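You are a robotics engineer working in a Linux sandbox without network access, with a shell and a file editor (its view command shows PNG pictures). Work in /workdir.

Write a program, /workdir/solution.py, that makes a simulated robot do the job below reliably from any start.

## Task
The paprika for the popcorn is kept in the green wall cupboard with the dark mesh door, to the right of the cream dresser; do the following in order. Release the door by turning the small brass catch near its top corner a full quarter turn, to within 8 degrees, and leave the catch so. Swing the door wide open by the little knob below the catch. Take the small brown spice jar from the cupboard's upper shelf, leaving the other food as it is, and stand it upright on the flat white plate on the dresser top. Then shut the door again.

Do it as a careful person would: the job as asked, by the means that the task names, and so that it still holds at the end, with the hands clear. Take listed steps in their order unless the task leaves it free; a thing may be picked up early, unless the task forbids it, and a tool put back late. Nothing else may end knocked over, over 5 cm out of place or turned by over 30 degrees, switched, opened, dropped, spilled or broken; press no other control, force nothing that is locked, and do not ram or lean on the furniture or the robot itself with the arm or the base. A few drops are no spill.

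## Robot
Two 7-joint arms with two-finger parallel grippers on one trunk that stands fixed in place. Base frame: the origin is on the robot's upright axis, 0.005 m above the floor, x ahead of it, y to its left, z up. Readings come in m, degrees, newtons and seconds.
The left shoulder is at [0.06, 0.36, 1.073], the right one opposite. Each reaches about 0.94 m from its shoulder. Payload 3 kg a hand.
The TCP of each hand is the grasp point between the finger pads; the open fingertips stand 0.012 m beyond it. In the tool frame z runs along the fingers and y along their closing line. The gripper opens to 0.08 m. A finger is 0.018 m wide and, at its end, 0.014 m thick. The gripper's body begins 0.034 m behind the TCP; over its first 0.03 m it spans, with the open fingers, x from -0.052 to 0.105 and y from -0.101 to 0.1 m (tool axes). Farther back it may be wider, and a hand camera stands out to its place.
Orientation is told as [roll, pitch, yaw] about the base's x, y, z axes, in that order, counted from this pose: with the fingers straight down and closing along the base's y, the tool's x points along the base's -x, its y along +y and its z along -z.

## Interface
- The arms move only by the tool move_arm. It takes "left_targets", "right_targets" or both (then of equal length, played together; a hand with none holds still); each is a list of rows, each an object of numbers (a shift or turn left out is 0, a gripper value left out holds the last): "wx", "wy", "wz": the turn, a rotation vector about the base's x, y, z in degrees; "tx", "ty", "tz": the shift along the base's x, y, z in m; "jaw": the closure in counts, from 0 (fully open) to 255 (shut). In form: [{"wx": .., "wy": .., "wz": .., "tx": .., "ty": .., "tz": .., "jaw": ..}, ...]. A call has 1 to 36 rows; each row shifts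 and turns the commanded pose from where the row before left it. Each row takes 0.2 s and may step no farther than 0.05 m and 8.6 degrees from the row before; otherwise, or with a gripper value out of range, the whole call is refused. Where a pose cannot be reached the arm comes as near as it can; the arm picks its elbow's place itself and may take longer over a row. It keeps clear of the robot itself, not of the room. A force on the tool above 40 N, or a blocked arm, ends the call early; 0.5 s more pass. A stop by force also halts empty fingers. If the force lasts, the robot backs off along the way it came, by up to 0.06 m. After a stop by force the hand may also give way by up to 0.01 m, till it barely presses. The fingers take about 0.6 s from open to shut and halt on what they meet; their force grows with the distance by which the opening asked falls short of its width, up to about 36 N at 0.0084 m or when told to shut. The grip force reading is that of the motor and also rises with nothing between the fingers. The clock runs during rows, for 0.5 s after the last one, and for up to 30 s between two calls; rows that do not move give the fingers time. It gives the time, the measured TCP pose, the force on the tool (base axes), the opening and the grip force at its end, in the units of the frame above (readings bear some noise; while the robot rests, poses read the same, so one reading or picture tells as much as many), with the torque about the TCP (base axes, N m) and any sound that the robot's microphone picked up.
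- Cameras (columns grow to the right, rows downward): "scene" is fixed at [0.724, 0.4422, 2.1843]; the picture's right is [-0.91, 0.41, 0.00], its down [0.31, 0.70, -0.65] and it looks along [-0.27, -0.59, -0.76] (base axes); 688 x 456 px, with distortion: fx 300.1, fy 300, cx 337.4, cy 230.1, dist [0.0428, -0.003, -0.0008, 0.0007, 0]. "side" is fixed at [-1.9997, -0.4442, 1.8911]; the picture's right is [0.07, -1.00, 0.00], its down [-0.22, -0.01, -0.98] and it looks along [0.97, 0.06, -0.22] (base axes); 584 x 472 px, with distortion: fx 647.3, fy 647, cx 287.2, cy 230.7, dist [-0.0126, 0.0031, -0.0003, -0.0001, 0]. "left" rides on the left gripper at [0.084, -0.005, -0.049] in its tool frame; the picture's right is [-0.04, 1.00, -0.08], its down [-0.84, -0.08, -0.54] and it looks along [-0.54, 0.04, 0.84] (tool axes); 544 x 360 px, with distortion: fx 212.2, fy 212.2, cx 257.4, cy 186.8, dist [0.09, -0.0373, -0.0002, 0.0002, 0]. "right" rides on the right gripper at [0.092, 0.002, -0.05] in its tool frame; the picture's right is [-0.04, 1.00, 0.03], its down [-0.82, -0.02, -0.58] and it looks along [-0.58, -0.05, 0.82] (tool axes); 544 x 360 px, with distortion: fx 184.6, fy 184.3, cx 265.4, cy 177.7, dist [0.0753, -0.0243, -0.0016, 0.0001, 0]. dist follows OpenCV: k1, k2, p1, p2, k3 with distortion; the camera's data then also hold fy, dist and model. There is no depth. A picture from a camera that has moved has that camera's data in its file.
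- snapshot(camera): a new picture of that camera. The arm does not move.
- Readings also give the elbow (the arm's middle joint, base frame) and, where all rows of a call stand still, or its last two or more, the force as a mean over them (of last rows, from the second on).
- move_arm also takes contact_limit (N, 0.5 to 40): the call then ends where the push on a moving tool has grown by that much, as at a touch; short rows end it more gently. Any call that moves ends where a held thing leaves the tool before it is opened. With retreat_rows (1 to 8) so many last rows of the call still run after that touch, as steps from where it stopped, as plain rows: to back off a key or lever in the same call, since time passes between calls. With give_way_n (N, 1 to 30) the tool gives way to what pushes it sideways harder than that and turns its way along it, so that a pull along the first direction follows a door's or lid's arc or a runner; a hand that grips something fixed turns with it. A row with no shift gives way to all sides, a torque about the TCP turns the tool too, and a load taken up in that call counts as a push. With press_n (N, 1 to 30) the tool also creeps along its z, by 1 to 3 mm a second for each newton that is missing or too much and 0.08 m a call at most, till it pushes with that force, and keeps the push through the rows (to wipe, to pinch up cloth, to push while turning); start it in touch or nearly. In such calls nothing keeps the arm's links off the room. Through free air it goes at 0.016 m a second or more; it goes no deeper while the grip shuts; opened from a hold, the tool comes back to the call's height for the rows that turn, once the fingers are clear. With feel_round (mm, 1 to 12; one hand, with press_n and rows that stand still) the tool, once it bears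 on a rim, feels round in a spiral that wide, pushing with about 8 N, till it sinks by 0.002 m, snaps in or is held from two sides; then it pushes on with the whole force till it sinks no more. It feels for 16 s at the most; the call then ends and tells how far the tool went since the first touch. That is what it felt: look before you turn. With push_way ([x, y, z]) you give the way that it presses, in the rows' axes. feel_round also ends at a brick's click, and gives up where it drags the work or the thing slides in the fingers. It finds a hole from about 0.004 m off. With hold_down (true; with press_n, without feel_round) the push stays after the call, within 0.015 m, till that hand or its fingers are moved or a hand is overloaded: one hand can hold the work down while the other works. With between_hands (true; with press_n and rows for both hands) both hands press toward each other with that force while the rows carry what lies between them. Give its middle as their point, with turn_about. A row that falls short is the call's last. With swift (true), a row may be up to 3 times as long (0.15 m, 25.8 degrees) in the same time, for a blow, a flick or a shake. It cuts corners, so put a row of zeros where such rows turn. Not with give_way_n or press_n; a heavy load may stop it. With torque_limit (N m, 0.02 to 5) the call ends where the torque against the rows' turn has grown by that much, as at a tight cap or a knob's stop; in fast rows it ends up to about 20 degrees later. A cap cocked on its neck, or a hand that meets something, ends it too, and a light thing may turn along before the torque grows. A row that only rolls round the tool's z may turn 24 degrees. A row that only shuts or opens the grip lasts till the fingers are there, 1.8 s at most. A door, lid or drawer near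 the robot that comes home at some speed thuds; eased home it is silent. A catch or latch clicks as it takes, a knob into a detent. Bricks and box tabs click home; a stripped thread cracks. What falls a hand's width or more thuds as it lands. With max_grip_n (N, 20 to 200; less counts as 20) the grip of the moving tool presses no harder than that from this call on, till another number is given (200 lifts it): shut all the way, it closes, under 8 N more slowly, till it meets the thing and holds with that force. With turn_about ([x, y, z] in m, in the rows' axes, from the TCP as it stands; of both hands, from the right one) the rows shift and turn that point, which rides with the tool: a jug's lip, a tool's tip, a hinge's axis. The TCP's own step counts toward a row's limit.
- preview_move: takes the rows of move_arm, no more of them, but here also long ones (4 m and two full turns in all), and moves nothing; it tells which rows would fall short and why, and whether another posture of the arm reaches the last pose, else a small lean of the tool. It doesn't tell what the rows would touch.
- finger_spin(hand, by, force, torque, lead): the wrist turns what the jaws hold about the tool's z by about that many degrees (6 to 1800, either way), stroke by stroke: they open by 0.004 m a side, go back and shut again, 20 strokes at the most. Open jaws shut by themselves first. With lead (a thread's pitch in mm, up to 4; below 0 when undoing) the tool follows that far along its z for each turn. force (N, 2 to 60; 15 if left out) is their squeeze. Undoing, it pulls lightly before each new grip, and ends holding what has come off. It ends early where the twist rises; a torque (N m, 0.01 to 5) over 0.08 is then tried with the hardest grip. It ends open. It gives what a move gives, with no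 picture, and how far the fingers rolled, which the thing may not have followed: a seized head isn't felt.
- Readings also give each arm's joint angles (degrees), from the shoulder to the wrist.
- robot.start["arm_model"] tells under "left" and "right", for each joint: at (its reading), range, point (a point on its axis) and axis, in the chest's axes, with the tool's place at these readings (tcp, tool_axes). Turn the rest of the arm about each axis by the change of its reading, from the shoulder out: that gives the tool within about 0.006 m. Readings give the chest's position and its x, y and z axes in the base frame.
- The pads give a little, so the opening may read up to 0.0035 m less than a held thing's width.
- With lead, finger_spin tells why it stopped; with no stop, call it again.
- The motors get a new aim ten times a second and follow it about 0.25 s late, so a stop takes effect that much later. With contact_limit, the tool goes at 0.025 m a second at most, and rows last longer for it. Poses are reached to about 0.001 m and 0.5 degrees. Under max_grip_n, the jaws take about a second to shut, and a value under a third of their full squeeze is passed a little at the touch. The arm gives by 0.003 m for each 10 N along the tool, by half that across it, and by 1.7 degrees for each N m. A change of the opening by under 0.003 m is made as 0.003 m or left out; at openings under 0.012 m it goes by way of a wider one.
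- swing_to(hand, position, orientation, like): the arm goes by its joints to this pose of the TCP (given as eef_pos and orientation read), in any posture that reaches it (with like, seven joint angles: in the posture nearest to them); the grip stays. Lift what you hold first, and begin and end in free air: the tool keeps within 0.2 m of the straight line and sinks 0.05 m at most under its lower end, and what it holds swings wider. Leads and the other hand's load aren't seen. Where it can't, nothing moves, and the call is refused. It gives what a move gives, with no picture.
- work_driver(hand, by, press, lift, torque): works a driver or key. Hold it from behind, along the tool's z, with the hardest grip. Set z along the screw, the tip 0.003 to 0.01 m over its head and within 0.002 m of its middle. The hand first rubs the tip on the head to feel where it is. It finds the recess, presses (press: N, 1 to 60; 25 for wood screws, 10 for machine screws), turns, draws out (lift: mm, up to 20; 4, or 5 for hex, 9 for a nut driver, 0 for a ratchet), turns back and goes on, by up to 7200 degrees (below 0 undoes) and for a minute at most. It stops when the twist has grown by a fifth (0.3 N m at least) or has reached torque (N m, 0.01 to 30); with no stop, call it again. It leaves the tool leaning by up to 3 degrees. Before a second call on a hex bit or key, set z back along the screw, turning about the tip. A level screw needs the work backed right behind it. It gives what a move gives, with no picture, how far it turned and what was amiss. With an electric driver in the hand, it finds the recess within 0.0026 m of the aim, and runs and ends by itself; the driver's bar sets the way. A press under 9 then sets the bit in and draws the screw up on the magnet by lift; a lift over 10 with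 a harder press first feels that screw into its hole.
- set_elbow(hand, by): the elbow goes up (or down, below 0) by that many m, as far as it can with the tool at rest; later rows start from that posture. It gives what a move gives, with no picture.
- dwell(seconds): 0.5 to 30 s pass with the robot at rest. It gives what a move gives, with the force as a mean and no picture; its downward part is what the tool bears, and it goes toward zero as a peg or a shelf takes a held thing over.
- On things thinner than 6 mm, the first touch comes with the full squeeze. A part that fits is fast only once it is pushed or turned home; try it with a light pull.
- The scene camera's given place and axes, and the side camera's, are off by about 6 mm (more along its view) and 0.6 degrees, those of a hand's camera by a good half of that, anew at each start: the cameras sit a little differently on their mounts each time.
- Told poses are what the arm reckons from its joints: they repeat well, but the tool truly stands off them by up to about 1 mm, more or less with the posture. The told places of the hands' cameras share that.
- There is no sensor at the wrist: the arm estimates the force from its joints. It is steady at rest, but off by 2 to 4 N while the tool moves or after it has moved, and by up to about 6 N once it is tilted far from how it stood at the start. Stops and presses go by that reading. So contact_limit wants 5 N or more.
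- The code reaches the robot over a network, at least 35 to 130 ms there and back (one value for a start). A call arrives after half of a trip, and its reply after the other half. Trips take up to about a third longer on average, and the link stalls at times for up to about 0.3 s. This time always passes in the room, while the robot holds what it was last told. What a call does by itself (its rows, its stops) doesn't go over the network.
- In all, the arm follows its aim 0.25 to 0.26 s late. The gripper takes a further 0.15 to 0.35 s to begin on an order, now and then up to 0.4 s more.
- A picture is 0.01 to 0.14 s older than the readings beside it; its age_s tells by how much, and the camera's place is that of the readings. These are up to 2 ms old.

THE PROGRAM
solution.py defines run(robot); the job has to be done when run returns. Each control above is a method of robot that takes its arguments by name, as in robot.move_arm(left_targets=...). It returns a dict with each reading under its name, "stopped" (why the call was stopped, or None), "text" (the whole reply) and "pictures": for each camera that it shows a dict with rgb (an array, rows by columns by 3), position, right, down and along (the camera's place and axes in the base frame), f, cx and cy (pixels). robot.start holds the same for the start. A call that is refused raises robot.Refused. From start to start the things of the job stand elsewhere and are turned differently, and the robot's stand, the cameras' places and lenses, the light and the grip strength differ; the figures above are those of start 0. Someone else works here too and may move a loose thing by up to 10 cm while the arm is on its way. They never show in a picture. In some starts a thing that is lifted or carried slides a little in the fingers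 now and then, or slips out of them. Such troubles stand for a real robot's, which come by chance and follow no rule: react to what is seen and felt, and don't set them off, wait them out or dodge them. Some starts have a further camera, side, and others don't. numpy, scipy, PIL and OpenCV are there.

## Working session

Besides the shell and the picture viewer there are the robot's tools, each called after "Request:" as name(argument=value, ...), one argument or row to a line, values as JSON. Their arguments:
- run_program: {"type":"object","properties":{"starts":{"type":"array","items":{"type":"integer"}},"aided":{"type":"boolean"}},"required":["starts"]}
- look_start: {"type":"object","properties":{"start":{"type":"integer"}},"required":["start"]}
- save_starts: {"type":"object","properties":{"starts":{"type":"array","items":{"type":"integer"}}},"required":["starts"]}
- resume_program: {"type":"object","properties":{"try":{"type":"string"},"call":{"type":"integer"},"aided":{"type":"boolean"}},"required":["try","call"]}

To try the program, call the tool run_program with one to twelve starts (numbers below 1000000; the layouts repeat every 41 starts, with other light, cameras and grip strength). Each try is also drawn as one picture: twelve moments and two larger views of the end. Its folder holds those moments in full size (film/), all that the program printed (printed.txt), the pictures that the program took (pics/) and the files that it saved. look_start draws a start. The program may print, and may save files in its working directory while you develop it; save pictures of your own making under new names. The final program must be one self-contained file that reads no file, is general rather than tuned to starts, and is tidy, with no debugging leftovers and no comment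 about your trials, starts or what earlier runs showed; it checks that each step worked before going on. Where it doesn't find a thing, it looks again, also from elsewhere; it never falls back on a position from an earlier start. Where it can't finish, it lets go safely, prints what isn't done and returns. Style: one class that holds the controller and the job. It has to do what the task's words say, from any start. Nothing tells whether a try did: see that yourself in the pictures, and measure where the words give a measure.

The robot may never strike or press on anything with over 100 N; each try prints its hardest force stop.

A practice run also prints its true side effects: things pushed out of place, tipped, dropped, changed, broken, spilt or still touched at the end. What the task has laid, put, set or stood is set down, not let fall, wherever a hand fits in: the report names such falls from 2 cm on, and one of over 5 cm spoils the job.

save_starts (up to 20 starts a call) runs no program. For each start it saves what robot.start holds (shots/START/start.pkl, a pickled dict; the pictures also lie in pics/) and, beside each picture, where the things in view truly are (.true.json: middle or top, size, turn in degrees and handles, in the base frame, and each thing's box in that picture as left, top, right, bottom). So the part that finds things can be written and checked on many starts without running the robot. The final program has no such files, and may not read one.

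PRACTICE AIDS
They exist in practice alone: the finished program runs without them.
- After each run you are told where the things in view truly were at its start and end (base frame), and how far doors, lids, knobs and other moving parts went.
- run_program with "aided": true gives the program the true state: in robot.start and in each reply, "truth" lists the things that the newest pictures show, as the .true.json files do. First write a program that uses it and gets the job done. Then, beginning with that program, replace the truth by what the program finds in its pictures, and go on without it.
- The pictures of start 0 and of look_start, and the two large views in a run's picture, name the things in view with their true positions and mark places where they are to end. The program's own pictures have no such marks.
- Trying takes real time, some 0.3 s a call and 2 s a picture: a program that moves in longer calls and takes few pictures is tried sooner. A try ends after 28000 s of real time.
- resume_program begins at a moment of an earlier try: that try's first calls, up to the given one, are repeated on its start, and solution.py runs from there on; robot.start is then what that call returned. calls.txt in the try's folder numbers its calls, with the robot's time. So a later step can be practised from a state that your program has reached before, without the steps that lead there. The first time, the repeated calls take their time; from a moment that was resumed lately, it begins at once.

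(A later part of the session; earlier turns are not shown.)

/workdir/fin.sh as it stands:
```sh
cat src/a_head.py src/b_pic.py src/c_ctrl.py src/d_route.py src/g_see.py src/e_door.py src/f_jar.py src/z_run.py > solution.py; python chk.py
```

```bash
cd /workdir && cat src/f_jar.py src/z_run.py src/e_door.py
```

```text
    # ---------------------------------------------------------------- taking the jar

    def plan_grasp(self, askew, offset, shy, high, like):
        """The postures with most room that hold the jar with this leeway, near a given posture if there is one."""
        radius, height = self.jar[2:]

        def terms(q):
            position, rotation = tool_poses(q)
            position, rotation = self.to_cupboard(position), self.axes.T @ rotation
            ahead = unit(np.cross(UP, rotation[:, :, 1]))[:, :2]
            to_jar = self.jar[:2] - position[:, :2]
            short, aside = (to_jar * ahead).sum(1), (to_jar * rotation[:, :2, 1]).sum(1)
            steep, roll = -rotation[:, 2, 2], rotation[:, 2, 1]
            level = position[:, 2] - 0.003 * steep - SHELF_TOP
            cost = crowding(self.distances(q), 0.024) + self.strain(q) + 0.0015 * short / shy
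            cost += 0.02 * (steep - 0.4) ** 2 + 0.01 * roll ** 2 + 4 * (level - 0.55 * height) ** 2
            return np.c_[cost, short, shy - short, offset - aside, offset + aside, 0.05 * (askew - roll),
                         0.05 * (askew + roll), level - 0.4 * height, high * height - level]

        yaw, pitch = self.rng.uniform([-70, -10], [50, 45], (600, 2)).T
        rotations = self.axes @ turn("z", yaw) @ turn("x", pitch) @ axes_of([0, -1, 0], [0, 0, 1])
        middle = self.to_base(np.r_[self.jar[:2], SHELF_TOP + 0.7 * height])
        q = self.postures(middle - 0.01 * rotations[:, :, 2], rotations, 4)[0] if like is None else like[None]
        q = q[np.argsort(-self.clearance(q))]
        grasps = []
        while len(q) and len(grasps) < 10:
            change, cost = least(lambda changes: terms(q[0] + changes), 7, 1.0)
            grasps.append((cost, q[0] + change))
            q = q[np.abs(q - q[0]).max(1) > 0.6]
        grasps.sort(key=lambda grasp: grasp[0] + 0.001 * sweep(grasp[1] - self.joints()))
        return [q for cost, q in grasps if np.isfinite(cost)]

    def way_out(self, q):
        """Postures that draw the hand out of the cupboard, each step into the most room, by rows alone."""
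        def from_jar(q):
            points, radii = self.bulk(q)
            return cylinder_distance(self.to_cupboard(points), self.jar) - radii

        def terms(changes):
            q = way[-1] + changes @ free
            position, rotation = tool_poses(q)
            step = (position - before[0]) @ self.axes
            tilt = ((rotation[:, 2] - upright) ** 2).sum(1)
            cost = crowding(self.distances(q), 0.05) + self.strain(q) + 0.03 * tilt
            cost += 0.25 * (changes ** 2).sum(1) + 4 * (step ** 2).sum(1)
            rules = [] if self.jar is None else [from_jar(q) - beside]
            return np.column_stack([cost - 0.15 * step[:, 1], step[:, 1] - 0.006, *rules])

        way, upright = [q], tool_poses(q)[1][0, 2]
        beside = None if self.jar is None else np.minimum(from_jar(q), 0.015) - 0.001
        while len(way) < 60:
            before = tool_poses(way[-1])
            if self.to_cupboard(before[0])[0, 1] > 0.05:
                break
            free = np.linalg.svd(jacobian(*arm_frames(way[-1]))[0])[2][:6]
            change, _ = least(terms, 6, 0.08)
            way.append(self.solve(way[-1], *tool_poses(way[-1] + change @ free), 5)[0][0])
        return np.array(way)

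    def plan_way_in(self, like=None):
        """Postures from before the cupboard to the grasp. The hand is set askew only where it must be."""
        best, most = None, 0.0
        for *leeway, enough in GRASPS:
            for q in self.plan_grasp(*leeway, like)[:3]:
                if self.clearance(q)[0] > most + 0.001:
                    way = self.way_out(q)[::-1]
                    if self.clearance(way).min() > most + 0.001:
                        best, most = way, self.clearance(way).min()
                if most > enough:
                    return best
        raise RuntimeError("the arm can't reach the jar without touching the cupboard")

    def thread(self, way):
        """Creep along a narrow way of postures, step by step where it is tight. Tells whether it got through.

        The elbow is set right where it strays, and no step is made that would bring the real posture too near.
        """
        room, first = self.clearance(way), 0
        while first < len(way) - 1:
            end = first + (4 if room[first:first + 4].min() > 0.015 else 2)
            if not self.keep_elbow(way[first]):
                return False
            poses = list(zip(*tool_poses(way[first + 1:end])))
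            needed = min(0.002, room[first:end].min() - 0.002)
            if self.row_room(poses) < needed or not self.play(poses, 0.02, contact_limit=12):
                return False
            first = end - 1
        return self.keep_elbow(way[-1])

    def keep_elbow(self, q):
        """Set the elbow as in this posture, unless it is so near its highest place that its height tells nothing."""
        return abs(self_motion(self.joints())[1][0]) < LEAST_LIFT or self.set_elbow_like(q)

    def hold(self, foot, axis):
        """Note how the jar sits in the hand, by its foot and axis in the tool frame."""
        radius, height = self.jar_size
        ring = turn("z", np.arange(0, 360, 45))[:, :, 0] * (radius - 0.006)
        rims = np.vstack([ring + [0, 0, 0.007], ring + [0, 0, height - 0.007]])
        core = np.linspace([0, 0, radius, radius], [0, 0, height - radius, radius], 3)
        self.load = np.vstack([np.c_[rims, np.full(len(rims), 0.007)], core])
        self.load[:, :3] = foot + self.load[:, :3] @ axes_of(axis, [0, 1, 0]).T
        self.held = foot, axis

    def let_go(self):
        self.set_gap(0.08)
        self.held, self.load = None, np.zeros((0, 4))

    def holding(self):
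        return self.gap() > 1.4 * self.jar_size[0]

    def back_out(self):
        for _ in range(10):
            if self.held is not None and not self.holding():
                self.let_go()
            if self.thread(self.way_out(self.joints())):
                return
        raise RuntimeError("the hand is held up in the cupboard")

    def join(self, way):
        """Get onto a way: straight across where there is room, else at its outer end. Gives the rest of it."""
        ahead = min(sweep(way - self.joints()).argmin() + 1, len(way) - 1)
        link = np.linspace(self.joints(), way[ahead], int(sweep(way[ahead] - self.joints()) / 0.04) + 2)
        if len(link) < 6 and self.clearance(link[1:]).min() > 0.8 * self.clearance(way).min():
            return np.vstack([link[:-1], way[ahead:]])
        self.back_out()
        self.travel(way[:1])
        return way

    def reach_jar(self):
        """Bring the open fingers round the jar, looking three times on the way. Tells whether they got there."""
        self.grasp = None
        for distance in (1.0, 0.08, 0.04, 0.0):
            way = self.join(self.plan_way_in(self.grasp))
            self.grasp, (positions, _) = way[-1], tool_poses(way)
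            count = np.sum(np.linalg.norm(positions - positions[-1], axis=1) >= distance)
            if not self.thread(way[:max(count, 1)]) or distance and not self.see_jar():
                return False
        return True

    def take_jar(self):
        """One go at the jar. Tells whether the hand is out of the cupboard with it."""
        self.let_go()
        self.survey_shelf()
        if self.reach_jar():
            self.grip_jar()
        self.back_out()
        if self.held is None:
            return False
        foot, axis = self.held
        squared = unit(np.clip(axis, [-1, -PAD_SKEW, -1], [1, PAD_SKEW, 1]))
        self.hold(foot + (foot @ axis) * (squared - axis), squared)
        return True

    def grip_jar(self):
        """Shut the fingers, and lift the jar if it is between them."""
        position, rotation = self.pose()
        foot, axis = (self.jar_foot() - position) @ rotation, rotation[2]
        ahead = unit(np.cross(axis, [0, 1, 0]))
        self.jar_size = self.jar[2:]
        self.set_gap(0)
        if self.holding():
            self.hold((foot @ ahead) * ahead + (foot @ axis) * axis, axis)
            self.jar = None
            self.lift_jar()
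        else:
            self.let_go()

    def lift_jar(self):
        """Raise the jar clear of the shelf, by less where the arm has little room."""
        poses = [(self.aim[0] + up * UP, self.aim[1]) for up in (0, 0.002, 0.005, 0.01, 0.015)]
        room = self.trace(self.joints()[None], poses, [{"working": True}] * len(poses), -1)[0][:, 0]
        self.play([poses[max(1, np.sum(room > min(0.7 * room[0], 0.012)) - 1)]], contact_limit=12)

    def put_back(self):
        """Stand the jar on the shelf again, by the way that it came."""
        position, rotation = tool_poses(self.grasp)
        way = self.way_out(self.solve(self.grasp, position + 0.012 * UP, rotation, 5)[0][0])[::-1]
        self.travel(way[:1])
        if self.thread(way):
            self.lower_jar(self.hinge[2] + SHELF_TOP)
            self.let_go()
        self.back_out()

    # ---------------------------------------------------------------- standing it on the plate

    def over(self, spot, heading, height):
        """The tool's pose that holds the jar upright with its foot so high over a spot."""
        rotation = self.axes @ turn("z", heading) @ axes_of(self.held[1], UP).T
        return spot + height * UP - rotation @ self.held[0], rotation

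    def carry_to(self, spot):
        """Carry the jar, about upright and by a short way, to over a spot. Gives the hand's heading there."""
        headings = self.rng.uniform(-50, 90, 600)
        q, which = self.postures(*self.over(spot, headings, 0.09), 6)
        poses = [self.over(spot, headings[which], height) for height in (0.09, 0.05, 0.02)]
        room = self.trace(q, poses, [{"working": True}] * len(poses))[0][-1]
        best = np.argsort(sweep(q - self.joints()) - 40 * np.minimum(room, 0.025) - 5 * np.minimum(room, 0.04))[:40]
        best = best[room[best] > 0.008]
        return headings[which[best[self.travel(q[best])]]]

    def see_held_jar(self):
        """Note how far the jar has slid in the fingers. Its swing counts by how far the lid stands above them."""
        (old_foot, old_axis), (foot, axis, match) = self.held, self.fit_held_jar(self.look())
        if match > 0.35:
            slid = old_foot + (foot @ axis - old_foot @ old_axis) * old_axis
            trust = np.clip(30 * (self.jar_size[1] + foot @ axis - 0.012), 0, 0.5)
            self.hold(slid + trust * (foot - slid), unit(old_axis + trust * (axis - old_axis)))

    def lower_jar(self, level):
        """Lower the jar slowly until it is borne, about at this level. Tells whether it is."""
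        for limit in (5, 6, 8):
            position, rotation = self.pose()
            touched = not self.shift((level - 0.015 - (position + rotation @ self.held[0])[2]) * UP, 0.001,
                                     contact_limit=limit)
            position, rotation = self.pose()
            if touched and (position + rotation @ self.held[0])[2] < level + 0.01:
                break
        return touched

    def stand_jar(self):
        """Stand the jar on the plate, following the plate if that is moved. Tells whether it stands there."""
        def still_there():
            seen = self.find_plate()
            if not self.holding() or seen is None or np.linalg.norm(seen - plate) > 0.03:
                return False
            plate[:] = (plate + seen) / 2
            return True

        for _ in range(5):
            plate = self.find_plate()
            if not self.holding():
                return False
            if plate is None:
                self.carry_to(self.to_base(np.mean(PLATE_RANGE, 0)[:3] + 0.1 * UP))
                continue
            heading = self.carry_to(plate)
            if not still_there():
                continue
            self.see_held_jar()
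            self.play([self.over(plate, heading, 0.05)], 0.015)
            self.play([self.over(plate, heading, 0.03)], 0.01, contact_limit=8)
            if still_there() and self.lower_jar(plate[2]) and still_there():
                self.leave_jar(plate)
                return True
            self.play([self.over(plate, heading, 0.09)], 0.015)
        raise RuntimeError("the plate wasn't found at rest")

    def leave_jar(self, plate):
        """Let go, see that the jar stands upright on the plate, and take the hand up and away from it."""
        self.let_go()
        self.shift(-0.07 * self.aim[1][:, 2] + 0.03 * UP, 0.01)
        low, high = self.to_cupboard(plate) + np.array([[-0.04, -0.04, 0], [0.04, 0.04, self.jar_size[1]]])
        self.room = np.vstack([ROOM_BOXES, [[low, high]]])
        for _ in range(3):
            if self.spot_jar([self.look()], low[:2] - 0.01, high[:2] + 0.01, low[2]) is not None:
                self.go_to(self.aim[0] + 0.1 * UP, self.aim[1])
                self.room[-1, :, :2] += [[-0.06], [0.06]]
                return
            self.go_to(self.aim[0] - 0.04 * self.aim[1][:, 2], self.aim[1])
        raise RuntimeError("the jar was set down but isn't seen upright on the plate")

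    def move_jar(self):
        for _ in range(6):
            if self.take_jar() and self.stand_jar():
                return
        raise RuntimeError("the jar couldn't be taken")

    # ---------------------------------------------------------------- the job

    def shut_door(self):
        if self.food is not None:
            self.back_out()
        if self.held is not None and self.holding():
            self.put_back()
        if self.held is not None and self.holding():
            raise RuntimeError("the hand still holds the jar")
        self.let_go()
        self.food = self.jar = None
        self.swing_door(0, 0.8)

    def withdraw(self):
        """See that the catch stands as it was left, and take the hand well clear."""
        for view in self.look_from(*self.to_base(CATCH_VIEW)):
            angle, match = self.catch_angle(view)
            if match > 0.6 and angle < CATCH_DONE:
                self.release_door(angle)
        self.go_to(self.aim[0] + self.axes @ [-0.08, 0.1, 0], self.aim[1])

    def attempt(self, name, step):
        try:
            step()
        except (RuntimeError, self.robot.Refused) as trouble:
            print(f"Not done: {name} ({trouble}).")
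            return False
        return True

    def run(self):
        opening = [("find the cupboard", self.find_cupboard), ("turn the catch", self.release_door),
                   ("open the door", lambda: self.swing_door(DOOR_WIDE, 5))]
        if all(self.attempt(*step) for step in opening):
            self.attempt("stand the jar on the plate", self.move_jar)
        else:
            print("Not done: the steps after that one.")
        if self.hinge is not None and self.attempt("shut the door", self.shut_door):
            self.attempt("end with the catch turned and the hand clear", self.withdraw)


def run(robot):
    PaprikaJob(robot).run()

    # ---------------------------------------------------------------- the catch

    def release_door(self, angle=0.0):
        """Turn the catch, thought to stand at this angle, until it is seen at the quarter turn."""
        for _ in range(4):
            angle = self.turn_catch(angle)
            if angle >= CATCH_DONE:
                return
        raise RuntimeError("the catch didn't come to the quarter turn")

    def see_catch(self):
        angle, match = self.catch_angle(self.refit_cupboard(self.look()))
        if match < 0.6:
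            pose = self.pose()
            for view in self.look_from(*self.to_base(CATCH_VIEW)):
                angle, match = self.catch_angle(self.refit_cupboard(view))
            if match < 0.6 or not self.go_to(*pose):
                raise RuntimeError("the catch wasn't found")
        return min(max(angle, 0), 90)

    def turn_catch(self, angle):
        """Pinch the catch's fin and roll it from this angle to its stop. Gives the angle seen at the end.

        Where the catch is far, the hand leans towards the shoulder.
        """
        nearer = unit((self.to_cupboard(SHOULDER) - CATCH) * [1, 0, 1])
        along_fin = turn("y", np.linspace(angle, 92, 10)) @ [-1, 0, 0]

        def move(choices):
            arc = self.to_base(CATCH + [0, 0.006 + 0.012 * np.sin(np.radians(lean)), 0] + 0.014 * along_fin)
            pointing = unit([0, -1, 0] - np.tan(np.radians(lean)) * nearer)
            rolls = [self.axes @ axes_of(pointing, np.copysign(1, choices) * way) for way in along_fin]
            back = -0.05 * self.axes @ pointing
            poses = [(arc[0] + back, rolls[0]), *zip(arc, rolls), (arc[-1] + back, rolls[-1])]
            return poses, [{"working": True}] * len(poses)

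        self.set_gap(0.03)
        for lean in range(0, 31, 3):
            choices, q, _, room = self.rehearse(move, [-1], [1], 3, 0.025)
            if room[:, -1].max(initial=0) > 0.02:
                break
        best = self.best_postures(q, room[:, -1], 0.04)
        choice = choices[best[self.travel(q[best])]]
        seen = self.see_catch()
        if abs(seen - angle) > 10 or seen >= CATCH_DONE:
            return seen
        (poses, _), led_home = move(choice), False
        if self.approach(poses[:2]):
            self.set_gap(0)
            led_home = 0.003 < self.gap() < 0.02 and self.play(poses[2:-1], degrees=4) and 0.003 < self.gap() < 0.015
            self.set_gap(0.03)
        self.shift(poses[0][0] - poses[1][0])
        seen = self.see_catch()
        return 90 if led_home and seen > 75 else seen

    def approach(self, poses):
        """Creep up to a grip. A touch just short of it does no harm, and the hand eases off it."""
        if self.play(poses, 0.01, contact_limit=12):
            return True
        return np.linalg.norm(self.aim[0] - poses[-1][0]) < 0.006 and self.shift(-0.002 * self.aim[1][:, 2])

    # ---------------------------------------------------------------- the door

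    def knob_pose(self, angle, grip, back=0.0):
        """The tool's pose on the knob with the door at this angle, or so far back from it.

        A grip is the roll about the knob's axis, the hand's lean, and the lean of the way back.
        """
        rolled = self.axes @ turn("z", angle) @ turn("y", grip[..., 0])
        rotation = rolled @ turn("z", -grip[..., 1]) @ axes_of([0, -1, 0], [-1, 0, 0])
        away = (rolled @ turn("z", -grip[..., 2]))[..., 1] if angle > 45 else -rotation[..., 2]
        return self.to_base(turn("z", angle) @ KNOB) + back * away, rotation

    def plan_stroke(self, target):
        """Postures just before the knob, their grips, and how far to the target one stroke takes the door."""
        def move(grips):
            return ([self.knob_pose(angle, grips, back) for angle, back in steps],
                    [{"door": angle, "working": back < KNOB_BACK} for angle, back in steps])

        for share, needed in ((1, 0.025), (0.96, 0.02), (0.9, 0.02), (0.6, 0.015), (0.3, 0.0)):
            end = self.door + share * (target - self.door)
            narrow, wide = sorted((self.door, end))
            steps = [(a, 0) for a in np.linspace(wide, narrow, int((wide - narrow) / 4) + 2)]
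            steps = [(wide, KNOB_BACK), (wide, KNOB_BACK / 2), *steps, (narrow, KNOB_BACK / 2), (narrow, KNOB_BACK)]
            grips, first, last, room = self.rehearse(move, [-190, 0, -50], [10, 45, 80], 10, 0.033)
            if room[:, -1].max(initial=0) > needed:
                break
        q = last if target > self.door else first
        best = self.best_postures(q, room[:, -1], 0.04)
        return q[best], grips[best], end

    def stroke_door(self, target):
        """Take the knob and swing the door as far towards the target as one grip allows."""
        self.set_gap(0.055)
        q, grips, end = self.plan_stroke(target)
        grip = grips[self.travel(q)]
        if not self.see_door(self.look() if self.door else self.refit_cupboard(self.look())):
            return
        led = False
        if self.approach([self.knob_pose(self.door, grip, back) for back in (KNOB_BACK, 0)]):
            self.set_gap(0)
            led = 0.018 < self.gap() < 0.03 and self.swing_knob(grip, end)
            self.set_gap(0.055)
        self.shift(self.knob_pose(self.door, grip, KNOB_BACK)[0] - self.knob_pose(self.door, grip)[0])
        self.see_door(self.look(), 3.0 if led else 0.5)

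    def swing_knob(self, grip, end):
        """Lead the gripped knob along its arc. Tells whether it stayed in the fingers.

        The door is eased up to its stop at either end.
        """
        last = np.clip(end, 4, DOOR_WIDE - 2)
        angles = np.linspace(self.door, last, int(abs(last - self.door) / 2) + 2)[1:]
        legs = [(leg, {}) for leg in np.array_split(angles, len(angles) // 9 + 1)]
        if end < 1:
            legs.append(([2, 0, -1.5], {"step": 0.003, "contact_limit": 18}))
        elif end > DOOR_WIDE - 1:
            legs.append(([DOOR_WIDE + 1.2], {"step": 0.002, "contact_limit": 10}))
        for leg, options in legs:
            moved = self.play([self.knob_pose(angle, grip) for angle in leg], **options)
            if self.gap() < 0.015:
                return False
            x, y, _ = self.to_cupboard(self.pose()[0])
            angle = np.degrees(np.arctan2(y, x) - np.arctan2(KNOB[1], KNOB[0]))
            home = end < 1 and (not moved or "click" in self.reading["text"])
            self.door = 0.0 if angle < (2 if home else 0) else min(angle, DOOR_WIDE)
            if not moved:
                break
        return True

    def swing_door(self, target, tolerance):
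        for _ in range(6):
            if abs(self.door - target) < tolerance:
                return
            self.stroke_door(target)
        if abs(self.door - target) >= tolerance:
            raise RuntimeError(f"the door stays at {self.door:.0f} degrees")
```

```bash
cd /workdir && cat src/g_see.py; cat q30.py; cat src/x_log.py src/x_dev.py src/x_t6.py
```

```text
    # ---------------------------------------------------------------- looking

    def look(self, camera="right"):
        view = dict(self.robot.snapshot(camera=camera)["pictures"][camera])
        view.setdefault("fy", view["f"])
        view.setdefault("dist", np.zeros(5))
        view["rgb"] = np.asarray(view["rgb"], np.float32)
        view["log"] = np.log(cv2.GaussianBlur(view["rgb"], (0, 0), 0.8) + 4)
        view["told"] = np.array(view["position"]), np.column_stack([view["right"], view["down"], view["along"]])
        if camera in ("left", "right"):
            view["hand"] = *self.pose(camera), self.reading[camera + "_finger_gap"]
        return self.mounted(view, self.mount if camera == "right" else np.zeros(6))

    @staticmethod
    def mounted(view, mount):
        """The view with its camera shifted and turned on its bracket by so much."""
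        position, axes = view["told"]
        return {**view, "position": position + axes @ mount[:3],
                "axes": axes @ Rotation.from_rotvec(mount[3:]).as_matrix()}

    def look_from(self, eye, target, up=(0, 0, 1)):
        """Bring the hand's camera to a place and look at another. Gives a list of one view, or of none."""
        heading = axes_of(target - eye, up) @ turn("z", 90) @ self.camera[1].T
        rotation = axes_of(heading[:, 2], heading[:, 0])
        return [self.look()] if self.go_to(eye - rotation @ self.camera[0], rotation) else []

    def best_of(self, score, low, high, count):
        """The row of numbers between low and high that scores best, and its score."""
        rows = self.rng.uniform(low, high, (count, len(low)))
        scores = np.concatenate([score(part) for part in np.array_split(rows, count // 1000 + 1)])
        for spread in np.geomspace(0.05, 0.002, 25):
            best = np.argsort(-scores)[:30]
            first, second, third = rows[self.rng.choice(best, (3, 120))]
            jitter = self.rng.normal(0, spread, first.shape) * np.subtract(high, low)
            young = np.clip(first + self.rng.random((120, 1)) * (jitter + second - third), low, high)
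            rows, scores = np.vstack([rows[best], young]), np.r_[scores[best], score(young)]
        return rows[scores.argmax()], scores.max()

    # ---------------------------------------------------------------- finding the cupboard

    def spot_door(self, view):
        """Search a view for the shut door: a green frame, lighter than its mesh and than the wall."""
        edges = np.array([*DOOR_EDGES[:3], POST_EDGE, *MESH_EDGES])
        pairs = np.linspace(edges[:, 0], edges[:, 1], 10, axis=1) + np.multiply.outer([0.011, -0.011], edges[:, 2:])

        def score(places):
            points = np.einsum("nij,pekj->pekni", turn("z", places[:, 3]), pairs) + places[:, :3]
            pixels, seen = project(view, points)
            change = np.subtract(*sample(view["log"], pixels))
            greener, lighter = -change @ RED, change[..., 1]
            step = np.vstack([np.minimum(greener, lighter + 0.3)[:4], lighter[4:]])
            return (np.tanh(step / 0.25) * seen.all(0)).mean((0, 1))

        return self.best_of(score, [-0.05, -1.05, 1.12, -20], [0.6, -0.6, 1.28, 20], 30000)

    def fit_cupboard(self, views):
        """Fit the cupboard's place, and how the camera sits on its bracket, to the shut door's edges.

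        Gives the share of the edges' points that agree with the fit.
        """
        def misses(x):
            shifted = [self.mounted(view, x[4:]) for view in views]
            found = [(project(shifted[k], x[:3] + line @ turn("z", x[3]).T)[0] - pixels) * normals * weight[:, None]
                     for k, line, pixels, normals, weight in edges]
            return np.vstack(found).sum(1)

        def residuals(x):
            miss = misses(x)
            return np.r_[miss / (1 + (miss / (0.15 * reach)) ** 2) ** 0.4, x[4:] / MOUNT_PLAY]

        fit = np.r_[self.hinge, np.degrees(np.arctan2(self.axes[1, 0], self.axes[0, 0])), self.mount]
        for reach in (12, 6, 3):
            edges = []
            for k, view in enumerate(self.mounted(view, self.mount) for view in views):
                eye = self.to_cupboard(view["position"])
                post_shows = np.cross(DOOR_EDGES[3, 0] - eye, POST_EDGE[0] - eye)[2] > 0
                for start, end, inward in (*DOOR_EDGES[:3], POST_EDGE if post_shows else DOOR_EDGES[3]):
                    if (eye - start) @ inward > 0:
                        line = np.linspace(start, end, 40)
                        edges.append((k, line, *find_edge(view, self.to_base(line), self.axes @ inward, reach)))
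            fit = optimize.least_squares(residuals, fit, x_scale="jac", max_nfev=12).x
            self.hinge, self.axes, self.mount = fit[:3], turn("z", fit[3]), fit[4:]
        used = np.concatenate([edge[-1] for edge in edges]) > 0.5
        return np.sum(used & (np.abs(misses(fit)) < 1)) / max(used.sum(), 100)

    def refit_cupboard(self, view):
        """Add a view of the shut door to the fit, if it agrees. Gives that view with the camera as now fitted."""
        before = self.hinge, self.axes, self.mount
        if self.fit_cupboard([*self.door_views, view]) > 0.75:
            self.door_views.append(view)
        else:
            self.hinge, self.axes, self.mount = before
        return self.mounted(view, self.mount)

    def find_cupboard(self):
        """Look at the wall to the right until the door is found, and confirmed from nearer by."""
        position, rotation = self.pose()
        self.play([(np.maximum(position, DRAWN_IN), rotation)])
        for eye, target in WALL_VIEWS:
            self.hinge, self.mount = None, np.zeros(6)
            self.door_views = self.look_from(eye, target)
            place, match = self.spot_door(*self.door_views) if self.door_views else (None, 0)
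            if match < 0.7:
                continue
            self.hinge, self.axes = place[:3], turn("z", place[3])
            if self.fit_cupboard(self.door_views) > 0.6:
                self.door_views += self.look_from(*self.to_base(DOOR_VIEW))
                if self.fit_cupboard(self.door_views) > 0.6:
                    return
        self.hinge = None
        raise RuntimeError("the cupboard wasn't found")

    def catch_angle(self, view):
        """The angle at which both sides and the end of the brass bar show best in a view, and how well."""
        angles = np.arange(-10, 101)
        points, along, outward = straight_edges(CATCH_EDGES, self.to_base(CATCH), self.axes @ turn("y", angles))
        side_shows = ((view["position"] - points) * outward).sum(2, keepdims=True) > 0
        outline = points - side_shows * CATCH_THICK * self.axes[:, 1], along, outward
        width = 0.003 * view["f"] / np.linalg.norm(self.to_base(CATCH) - view["position"])
        sides = soft(steps(view, outline, width).std(2), 0.15).reshape(len(angles), 3, -1).mean(2)
        match = sides.prod(1) ** (1 / 3)
        return angles[match.argmax()], match.max()

    def door_angle(self, view):
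        """The angle at which the door's knob and outline match a view best, and how well.

        The hinge may lie a little off its fitted place.
        """
        angles, out, up = np.mgrid[-1:107:0.3, -0.006:0.0061:0.0015, -0.004:0.0041:0.002].reshape(3, -1)
        door = self.axes @ turn("z", angles)
        hinge = self.hinge + out[:, None] * door[..., 0] + np.outer(up, UP)
        rim = circle(hinge + door @ KNOB, 0.013 * door[..., 0], 0.013 * door[..., 2], np.linspace(-3, 3, 20))
        greener = soft(-steps(view, straight_edges(DOOR_EDGES[1:], hinge[:, None], door), 3) @ RED)
        match = soft(steps(view, rim, 3) @ YELLOW).mean(1) + greener.sum(1) / np.maximum((greener != 0).sum(1), 20)
        return angles[match.argmax()], match.max() / 2

    def see_door(self, view, tolerance=3.0):
        """Check the door's angle in a view, or else from elsewhere. Tells whether it stands as was thought."""
        angle, match = self.door_angle(view)
        if match > 0.4 and abs(angle - self.door) < tolerance:
            return True
        for eye, target in SWING_VIEWS:
            if match > 0.4:
                break
            for view in self.look_from(*self.to_base([eye, target])):
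                angle, match = self.door_angle(view)
        if match <= 0.4:
            raise RuntimeError("the door wasn't found")
        if abs(angle - self.door) >= tolerance:
            self.door = np.clip(angle, 0, DOOR_WIDE)
        return False

    # ---------------------------------------------------------------- finding the jar, the food and the plate

    def spot_jar(self, views, low, high, level):
        """Search a level patch of the cupboard frame for the upright jar. Gives (x, y, radius) or None."""
        def redness(rows):
            feet = self.to_base(np.c_[rows, np.full(len(rows), level)])
            return np.mean([jar_redness(view, feet, JAR_RADII.mean()) for view in views], 0)

        place, red = self.best_of(redness, low, high, 4000)
        jar, match = self.fit_jar(views, place, level)
        return jar if red > 0.2 and match > JAR_MATCH else None

    def fit_jar(self, views, near, level):
        """The (x, y, radius) with which the upright jar's outline matches best near a place, and how well."""
        def match(rows):
            feet = self.to_base(np.c_[rows[:, :2], np.full(len(rows), level)])
            return np.mean([jar_match(view, feet, rows[:, 2]) for view in views], 0)

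        return self.best_of(match, [*(near - 0.015), JAR_RADII[0]], [*(near + 0.015), JAR_RADII[1]], 2000)

    def map_food(self, views):
        """Note the shelf's cells on which a ball as thick as a sausage shows no green in any view."""
        cells = np.dstack([SHELF_GRID, np.full(SHELF_GRID.shape[:2], SHELF_TOP)])
        ball = np.array([[0, 0, 0], [0, 0, .02], [-.014, 0, .02], [.014, 0, .02], [0, -.008, .032]])
        points = cells + ball[:, None, None]
        taken, judged = np.abs(cells[..., 0] - 0.208) < 0.172, np.zeros(cells.shape[:2], bool)
        back_wall = self.to_base(np.linspace([0.08, -0.29, 0.33], [0.34, -0.29, 0.37], 40))
        for view in views:
            eye = self.to_cupboard(view["position"])
            rays = eye + np.multiply.outer(np.linspace(0.3, 1.4, 50), points - eye)
            colour, seen = colours({**view, "log": cv2.GaussianBlur(view["log"], (0, 0), 1.0)}, self.to_base(points))
            seen &= cylinder_distance(rays, self.jar).min(0) > 0.004
            taken &= (~seen | (colour @ RED > np.median(colours(view, back_wall)[0] @ RED) + 0.18)).all(0)
            judged |= seen.all(0)
        taken = ndimage.binary_opening(taken & judged, np.ones((3, 2)))
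        self.food = ndimage.distance_transform_edt(~taken) * SHELF_CELL if taken.any() else np.ones(taken.shape)

    def survey_shelf(self):
        """Find the jar and the other food on the upper shelf, in two views from different places."""
        views = []
        for eye, target in SHELF_VIEWS:
            views += self.look_from(*self.to_base([eye, target]))
            jar = self.spot_jar(views[-2:], *SHELF_RANGE, SHELF_TOP) if len(views) > 1 else None
            if jar is not None:
                self.jar = np.r_[jar, JAR_HEIGHT * jar[2]]
                self.map_food(views[-2:])
                return
        raise RuntimeError("no jar stands on the upper shelf")

    def see_jar(self):
        """Look at the jar again, and note its place if all of it shows. Tells whether it is still about there."""
        view = self.look()
        shown = project(view, self.jar_foot() + np.outer(np.linspace(0, 1.1, 8), self.jar[3] * UP))[1].mean()
        jar, match = self.fit_jar([view], self.jar[:2], SHELF_TOP)
        there = match >= shown * JAR_MATCH and (shown < 1 or np.abs(jar[:2] - self.jar[:2]).max() < 0.013)
        if not there:
            jar = self.spot_jar([view], *SHELF_RANGE, SHELF_TOP)
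        if jar is not None and (shown == 1 or not there):
            self.jar = np.r_[jar, JAR_HEIGHT * jar[2]]
        return there

    def jar_foot(self):
        return self.to_base(np.r_[self.jar[:2], SHELF_TOP])

    def fit_held_jar(self, view):
        """How the jar has slid and swung between the pads, by its lid. Gives its foot, its axis and the match."""
        def seats(rows):
            axis = Rotation.from_rotvec(rows[:, 2:] @ np.eye(3)[1:], degrees=True).apply(self.held[1])
            return (ahead + rows[:, :1]) * np.cross(axis, [0, 1, 0]) - rows[:, 1:2] * axis, axis

        def match(rows):
            foot, axis = seats(rows)
            rim, _, outward = jar_outlines(view, position + foot @ rotation.T, axis @ rotation.T, self.jar_size[0])[2]
            (top, *sides), _ = colours(view, rim + np.multiply.outer([-0.3, -0.14, -0.06, 0.02], outward))
            deep, inner, outer = soft(np.linalg.norm(sides - top, axis=-1), 0.4)
            return (outer - np.maximum(deep, inner)).mean(1) - 0.1 * ((rows / [0.006, 1, 60, 30]) ** 2).sum(1)

        position, rotation, _ = view["hand"]
        ahead = self.held[0] @ np.cross(self.held[1], [0, 1, 0])
        best, score = self.best_of(match, [-0.008, 0.02, -30, -18], [0.008, 0.075, 30, 18], 12000)
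        foot, axis = seats(best[None])
        return foot[0], axis[0], score

    def arm_mask(self, view):
        """An image that is 1 where the right arm or its load hides the room from a camera."""
        points, radii = self.bulk(self.joints())
        pixels, _ = project(view, points[0])
        depths = (points[0] - view["position"]) @ view["axes"][:, 2]
        mask = np.zeros((*view["rgb"].shape[:2], 1), np.uint8)
        for k in np.flatnonzero(depths > 0.5 * np.linalg.norm(points[0] - view["position"], axis=1) + radii / 2):
            cv2.circle(mask, pixels[k].astype(int).tolist(), int(1.15 * view["f"] * radii[k] / depths[k]), 1, -1)
        return mask

    def spot_plate(self, view):
        """Search a view for the plate, a white disc on the wooden top. Gives its floor's middle and the match."""
        def match(rows):
            radii = rows[:, 3:]
            rim, _, outward = circle(self.to_base(rows[:, :3]), radii * [1, 0, 0], radii * [0, 1, 0],
                                     np.linspace(-3.08, 3.08, 48))
            (middle, inner, outer), seen = colours(view, rim + np.multiply.outer([-0.2, -0.06, 0.04], outward))
            seen = seen.all(0) & (sample(hidden, project(view, rim - 0.1 * outward)[0])[..., 0] < 0.5)
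            whiter = outer @ YELLOW - np.maximum(inner @ YELLOW, middle @ YELLOW)
            return (soft(whiter) * seen).sum(1) / np.maximum(seen.sum(1), 24)

        hidden = self.arm_mask(view)
        plate, score = self.best_of(match, *PLATE_RANGE, 6000)
        return self.to_base(plate[:3] - [0, 0, PLATE_DEPTH]), score

    def find_plate(self):
        """The middle of the plate's floor, or None.

        The hands' cameras place it best. The scene camera is set right by them, and stands in where they see little.
        """
        near, (afar, afar_match) = map(self.spot_plate, [self.look("left"), self.look("scene")])
        if near[1] < PLATE_MATCH:
            near = max(near, self.spot_plate(self.look()), key=lambda sight: sight[1])
        found, match = near
        if match < min(PLATE_MATCH, afar_match):
            found, match = afar - self.scene_error, afar_match
        elif afar_match > 0.45 and np.linalg.norm(afar - found) < 0.06:
            self.scene_error = afar - found
        return found if match > 0.38 else None
from off import *
np.set_printoptions(precision=3,suppress=True,linewidth=200)
j=state('runs/041_start33/snap07S.pkl');vs=[view(j,f) for f in files(j,'S')];jar=j.spot_jar(vs,*SHELF_RANGE,SHELF_TOP);j.jar=np.r_[jar,3.7*jar[2]];j.map_food(vs)
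print(np.degrees(j.joints()),j.door)
for q in j.plan_grasp(*GRASPS[0][:4],None):
    w=j.way_out(q);t=time.time();f=j.find_way(w[-1:]);print(np.degrees(q).round(),np.degrees(w[-1]).round(),j.clearance(w).min(),f and j.effort(f[0])[-1],round(time.time()-t))


import pickle, time
np.set_printoptions(precision=4, suppress=True, linewidth=220)
class Spy:
    def __init__(s, robot):
        s.r = robot; s.start = robot.start; s.Refused = robot.Refused; s.n = 0; s.log = []; s.truth = {t['name']: t for t in robot.start.get('truth', [])}; s.all = robot.start.get('truth')
    def __getattr__(s, name):
        def call(**k):
            d = {a: (len(b) if 'targets' in a else np.round(b).tolist() if a == 'like' else b) for a, b in k.items() if a not in ('hand', 'position', 'orientation')}
            try: a = getattr(s.r, name)(**k)
            except s.Refused as e:
                print('  REFUSED', name, d, e); raise
            s.n += 1
            if 'time_s' in a: s.log.append((name, k, {x: y for x, y in a.items() if x.startswith(('right','time','stop'))})); pickle.dump(s.log, open('log.pkl', 'wb'))
            if a.get('truth'): s.truth.update({t['name']: t for t in a['truth']}); s.all = a['truth']
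            tr = [s.truth.get(n, {}).get('now') for n in ('meat safe catch', 'meat safe door')] if s.truth else ''
            if 'time_s' in a:
                extra = [l for l in a['text'].split('\n') if not l.startswith(('left', 'right', 'chest', 'time_s'))]
                print(f"  {s.n} {name[:5]} {list(d.values())} t{a['time_s']} p{a['right_eef_pos']} q{np.round(a['right_joint angles']).astype(int).tolist()} F{a['right_wrist_force']} T{a['right_wrist_torque']} g{a['right_finger_gap']}".replace(', ', ',').replace('.0,', ','), tr, *extra)
            elif name != 'snapshot': print('  ', s.n, name, a['text'])
            return a
        return call

class Dev(PaprikaJob):
    n=0
    def look(s,camera='right'):
        import sys
        v=super().look(camera);names=[];f=sys._getframe(1)
        while f: names.append(f.f_code.co_name);f=f.f_back
        tags=dict(find_cupboard='V',see_catch='C',stroke_door='A',survey_shelf='S',see_jar='J',see_held_jar='H',find_plate='P',leave_jar='E',withdraw='W')
        tag=next((tags[n] for n in names if n in tags),'X')
        pic={k:x for k,x in v.items() if k not in('log','hand','axes','told')};pic['rgb']=v['rgb'].astype(np.uint8);pic['position']=v['told'][0]
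        pickle.dump(dict(pic=pic,cam=camera,s={k:x for k,x in s.reading.items() if k!='pictures'},truth=s.robot.all,state={k:getattr(s,k) for k in('hinge','axes','mount','door','jar','held','jar_size','food')}),open(f'snap{s.n:02d}{tag}.pkl','wb'));s.n+=1
        if tag in'JH' and s.robot.truth: t=s.robot.truth['spice jar'];print('true jar',s.to_cupboard(np.array(t['centre'])),(np.array(t['centre'])-s.pose()[0])@s.pose()[1],t.get('tilt'))
        return v
def logged(name,show):
    f=getattr(PaprikaJob,name)
    def g(s,*a,**k):
        r=f(s,*a,**k);print(name,show(s,r));return r
    setattr(Dev,name,g)
for n_,f_ in dict(spot_door=lambda s,r:r[1].round(2),fit_cupboard=lambda s,r:f'{r:.2f} {s.hinge} {s.mount*1000}',catch_angle=lambda s,r:np.round(r,2),door_angle=lambda s,r:f'{np.round(r,2)} {s.door:.1f}',
    spot_jar=lambda s,r:r,fit_jar=lambda s,r:np.r_[r],spot_plate=lambda s,r:f'{r[1]:.2f} {r[0]}',fit_held_jar=lambda s,r:f'{r[2]:.2f} foot {r[0]-s.held[0]} swing {np.degrees(np.arccos(r[1]@s.held[1])):.0f}',
    plan_way_in=lambda s,r:f'{s.clearance(r).min():.4f} {tool_poses(r[-1])[1][0,2]}',find_way=lambda s,r:r and s.effort(r[0])[-1].round(1)).items(): logged(n_,f_)
def run(robot):
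    Dev(Spy(robot)).run();print('cpu',time.process_time());print(' '*2500)
```

```bash
cd /workdir && export OMP_NUM_THREADS=1 OPENBLAS_NUM_THREADS=1 && cat off.py lay.py fake.py q7.py && sh fin.sh && time python q30.py
```

```text
import solution as M, numpy as np, pickle, glob, time, sys, re
from solution import *
from dev import cup
class Replay:
    def __init__(s,i): s.start=pickle.load(open(f'shots/{i%41}/start.pkl','rb'))
    def snapshot(s,camera): return dict(pictures={camera:s.pic})
def job(run):
    i=int(run.split('start')[1].strip('/'));j=M.PaprikaJob(Replay(i));j.true=cup(i%41);j.run_=run;return j
def files(j,tags): return sorted(glob.glob(f'{j.run_}/snap*[{tags}].pkl'))
def view(j,f,hand='right'):
    d=pickle.load(open(f,'rb'));j.robot.pic=d['pic'];j.reading=d['s'];j.aim=j.pose();v=j.look(hand);v['truth']=d['truth'];v['file']=f;return v
def locate(j,fs):
    vs=[view(j,f) for f in fs];p,sc=j.spot_door(vs[0]);j.hinge,j.axes,j.mount=p[:3],turn('z',p[3]),np.zeros(6);j.sc=sc
    j.fit_cupboard(vs[:1]);return j.fit_cupboard(vs)
def err(j):
    h,C=j.true;return np.r_[(j.hinge-h)@C*1000,(j.to_base(CATCH)-h-C@CATCH)@C*1000].round(1)
import os
def ready(run):
    j=job(run);f=run+'/cal.npy'
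    if not os.path.exists(f):
        locate(j,files(j,'V')+files(j,'A')[:2]+files(j,'C'));np.save(f,np.r_[j.hinge,j.axes.ravel(),j.mount])
    x=np.load(f);j.hinge,j.axes,j.mount=x[:3],x[3:12].reshape(3,3),x[12:];return j
def thing(v,name): return next((t for t in v['truth'] or [] if t['name']==name),None)
def gam(v,sc=1): return cv2.resize((255*(v['rgb'][:,:,::-1]/255.)**.65).astype(np.uint8),None,fx=sc,fy=sc,interpolation=cv2.INTER_CUBIC)
def state(f):
    run=f.rsplit('/',1)[0];j=job(run);d=pickle.load(open(f,'rb'));j.__dict__.update(d['state']);j.reading=d['s'];j.aim=j.pose();j.truth=d['truth'];return j
from off import *
import json,os
np.set_printoptions(precision=3,suppress=True,linewidth=200)
def shelf(i):
    h,C=cup(i);T=sum([json.load(open(f))['things'] for f in glob.glob(f'shots/{i}/pics/*.true.json')],[])
    for f in glob.glob(f'runs/01[4578]_start{i}/snap0*[SV].pkl'): T+=pickle.load(open(f,'rb'))['truth'] or []
    jar=next(t for t in T if t['name']=='spice jar');S={}
    for t in T:
        if t['name']=='dry salami': S[tuple(np.round(t['centre'],2))]=t
    yaw=np.degrees(np.arctan2(C[1,0],C[0,0]));taken=np.zeros(SHELF_GRID.shape[:2],bool)
    for t in S.values():
        c=((t['centre']-h)@C)[:2];a=np.radians(t['yaw']-yaw);u=np.array([np.cos(a),np.sin(a)]);d=SHELF_GRID-c;L=max(t['size'])/2-.015
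        taken|=np.linalg.norm(d-np.clip(d@u,-L,L)[...,None]*u,axis=2)<.005
    r=jar['size'][0]/2
    return np.r_[((jar['centre']-h)@C)[:2],r,3.7*r],ndimage.distance_transform_edt(~taken)*SHELF_CELL,len(S)
if not os.path.exists('lay.pkl'): pickle.dump([shelf(i) for i in range(20)],open('lay.pkl','wb'))
LAY=pickle.load(open('lay.pkl','rb'))
def setup(i,k=None):
    j=job(f'start{i}');j.hinge,j.axes=j.true;j.door=105;j.jar,j.food,_=LAY[i if k is None else k];return j
if __name__=='__main__':
    for i in range(20): j=setup(i);print(i,j.jar,LAY[i][2],j.to_cupboard(SHOULDER),np.linalg.norm(j.to_cupboard(SHOULDER)[:2]-j.jar[:2]).round(3))
"""Kinematic stand-in for the robot, for offline checks of the planner."""
import pickle,json,numpy as np
from scipy.spatial.transform import Rotation as Rot
class Fake:
    class Refused(Exception): pass
    def __init__(s,M,i):
        s.M=M;s.start=pickle.load(open(f'shots/{i}/start.pkl','rb'));s.start['truth']=json.load(open(f'shots/{i}/pics/000_scene.true.json'))['things']
        s.q=np.radians(s.start['right_joint angles']);s.g=.08;s.t=0;s.low,s.high=np.radians(s.start['arm_model']['right']['range']).T;s.width=lambda:.008 if s.g<.04 else .024 if s.g<.057 else .04;s.Q=[s.q]
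    def out(s):
        p,R=s.M.tool_poses(s.q);d={k:v for k,v in s.start.items() if k not in('truth',)}
        d.update({'right_eef_pos':p[0].round(4).tolist(),'right_orientation':Rot.from_matrix(R[0]@s.M.FINGERS_DOWN).as_euler('xyz',degrees=True).tolist(),'right_joint angles':np.degrees(s.q).round(1).tolist(),'right_finger_gap':s.g,'time_s':round(s.t,1),'text':'time_s','right_elbow':s.M.arm_frames(s.q)[0][0,3].tolist()});return d
    def move_arm(s,right_targets,**k):
        p,R=s.M.tool_poses(s.q)
        for r in right_targets:
            d=np.array([r.get(c,0) for c in('tx','ty','tz')]);w=np.array([r.get(c,0) for c in('wx','wy','wz')]);assert np.linalg.norm(d)<=.05 and np.linalg.norm(w)<=8.6
            for _ in range(2):
                p=p+d/2;R=Rot.from_rotvec(w/2,degrees=True).as_matrix()@R;s.q=s.M.PaprikaJob.solve(s,s.q,p,R,4)[0][0];s.Q.append(s.q)
            if 'jaw' in r: s.g=round(.08*(1-r['jaw']/255),4) if r['jaw']<255 else s.width()
            s.t+=.2
        s.t+=.6;return s.out()
    def swing_to(s,like,**k):
        s.Q+=list(np.linspace(s.q,np.radians(like),12));s.q=np.radians(like);s.t+=2;return s.out()
    def snapshot(s,camera): return dict(pictures={camera:s.start['pictures'][camera]})
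    def dwell(s,**k): return s.out()
    def set_elbow(s,hand,by):
        M=s.M;p,R=M.tool_poses(s.q);z=M.arm_frames(s.q)[0][0,3,2]+by
        for k in range(300):
            d=z-M.arm_frames(s.q)[0][0,3,2];n,l,_=M.self_motion(s.q)
            if abs(d)<.005 or abs(l[0])<.004: break
            s.q=M.PaprikaJob.solve(s,s.q+.015*n[0]*np.sign(l[0]*d),p,R,2)[0][0];s.Q.append(s.q)
        s.t+=1.5;return s.out()
from lay import *
for i in map(int,sys.argv[1:]):
    j=setup(i);t=time.time()
    try: w=j.plan_way_in()
    except RuntimeError: print(i,'none',round(time.time()-t));continue
    R=j.axes.T@tool_poses(w[-1])[1][0];m=np.degrees(np.minimum(w-j.low,j.high-w))
    P,r=j.bulk(w);dd=(box_distance(j.to_cupboard(P)@turn('z',j.door),DOOR_BOX)-r).min()
    print(i,len(w),f'clr {j.clearance(w).min():.4f} door {dd:.3f} lim {m.min():.0f} lift {np.abs(self_motion(w)[1]).min():.3f}',np.degrees(w[-1]).round(),'z',R[:,2].round(2),'roll',R[2,1].round(2),round(time.time()-t))
undefined set() attrs set() unused ['__init__', 'run', '_'] long []
[-114.8  -58.9   35.4  130.8  -39.4   13.7 -109.8] 100.85019497265652
[  46.   32. -117.  101.   29.   24. -182.] [  55.   49. -128.  109.   32.   32. -172.] 0.020116737479215097 None 16
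[  41.   32. -116.   95.   32.   39. -184.] [  51.   48. -129.  102.   33.   49. -172.] 0.019527020530270597 None 17
[-139.  -38.   65.  102.   40.   21. -185.] [-128.  -56.   55.  113.   41.   24. -179.] 0.01808778106284576 1.4184235766448487 1
[-139.  -38.   66.  103.   40.   19. -185.] [-128.  -56.   55.  114.   41.   22. -179.] 0.018273231827151494 1.3328899163072523 1
[  49.   30. -117.  108.   16.    7. -170.] [  60.   45. -128.  115.   20.    9. -168.] 0.019457766970946096 None 17
[-140.  -41.   67.  112.   10.    2. -154.] [-129.  -60.   58.  123.   12.    4. -152.] 0.01832945941145822 0.6813770189337636 1
[  44.   32. -119.  111.  -25.   -8. -129.] [  56.   46. -131.  120.  -23.   -8. -126.] 0.020125491840670875 None 16
[ 33.  32. -97.  89. 117. -12.  94.] [  53.   42. -111.  103.  115.   -9.   85.] 0.0180375359125874 None 16
[ -10.   65. -139.   66.   95.  105. -193.] [   2.   72. -147.   82.   89.  113. -177.] 0.01504990630866086 None 17
[-146.  -38.   77.   94.  120.   -2.   96.] [-136.  -54.   68.  102.  126.   -7.   93.] 0.01236744853169646 1.5194016649552502 1
real	1m47.506s
user	1m45.242s
sys	0m0.260s
```

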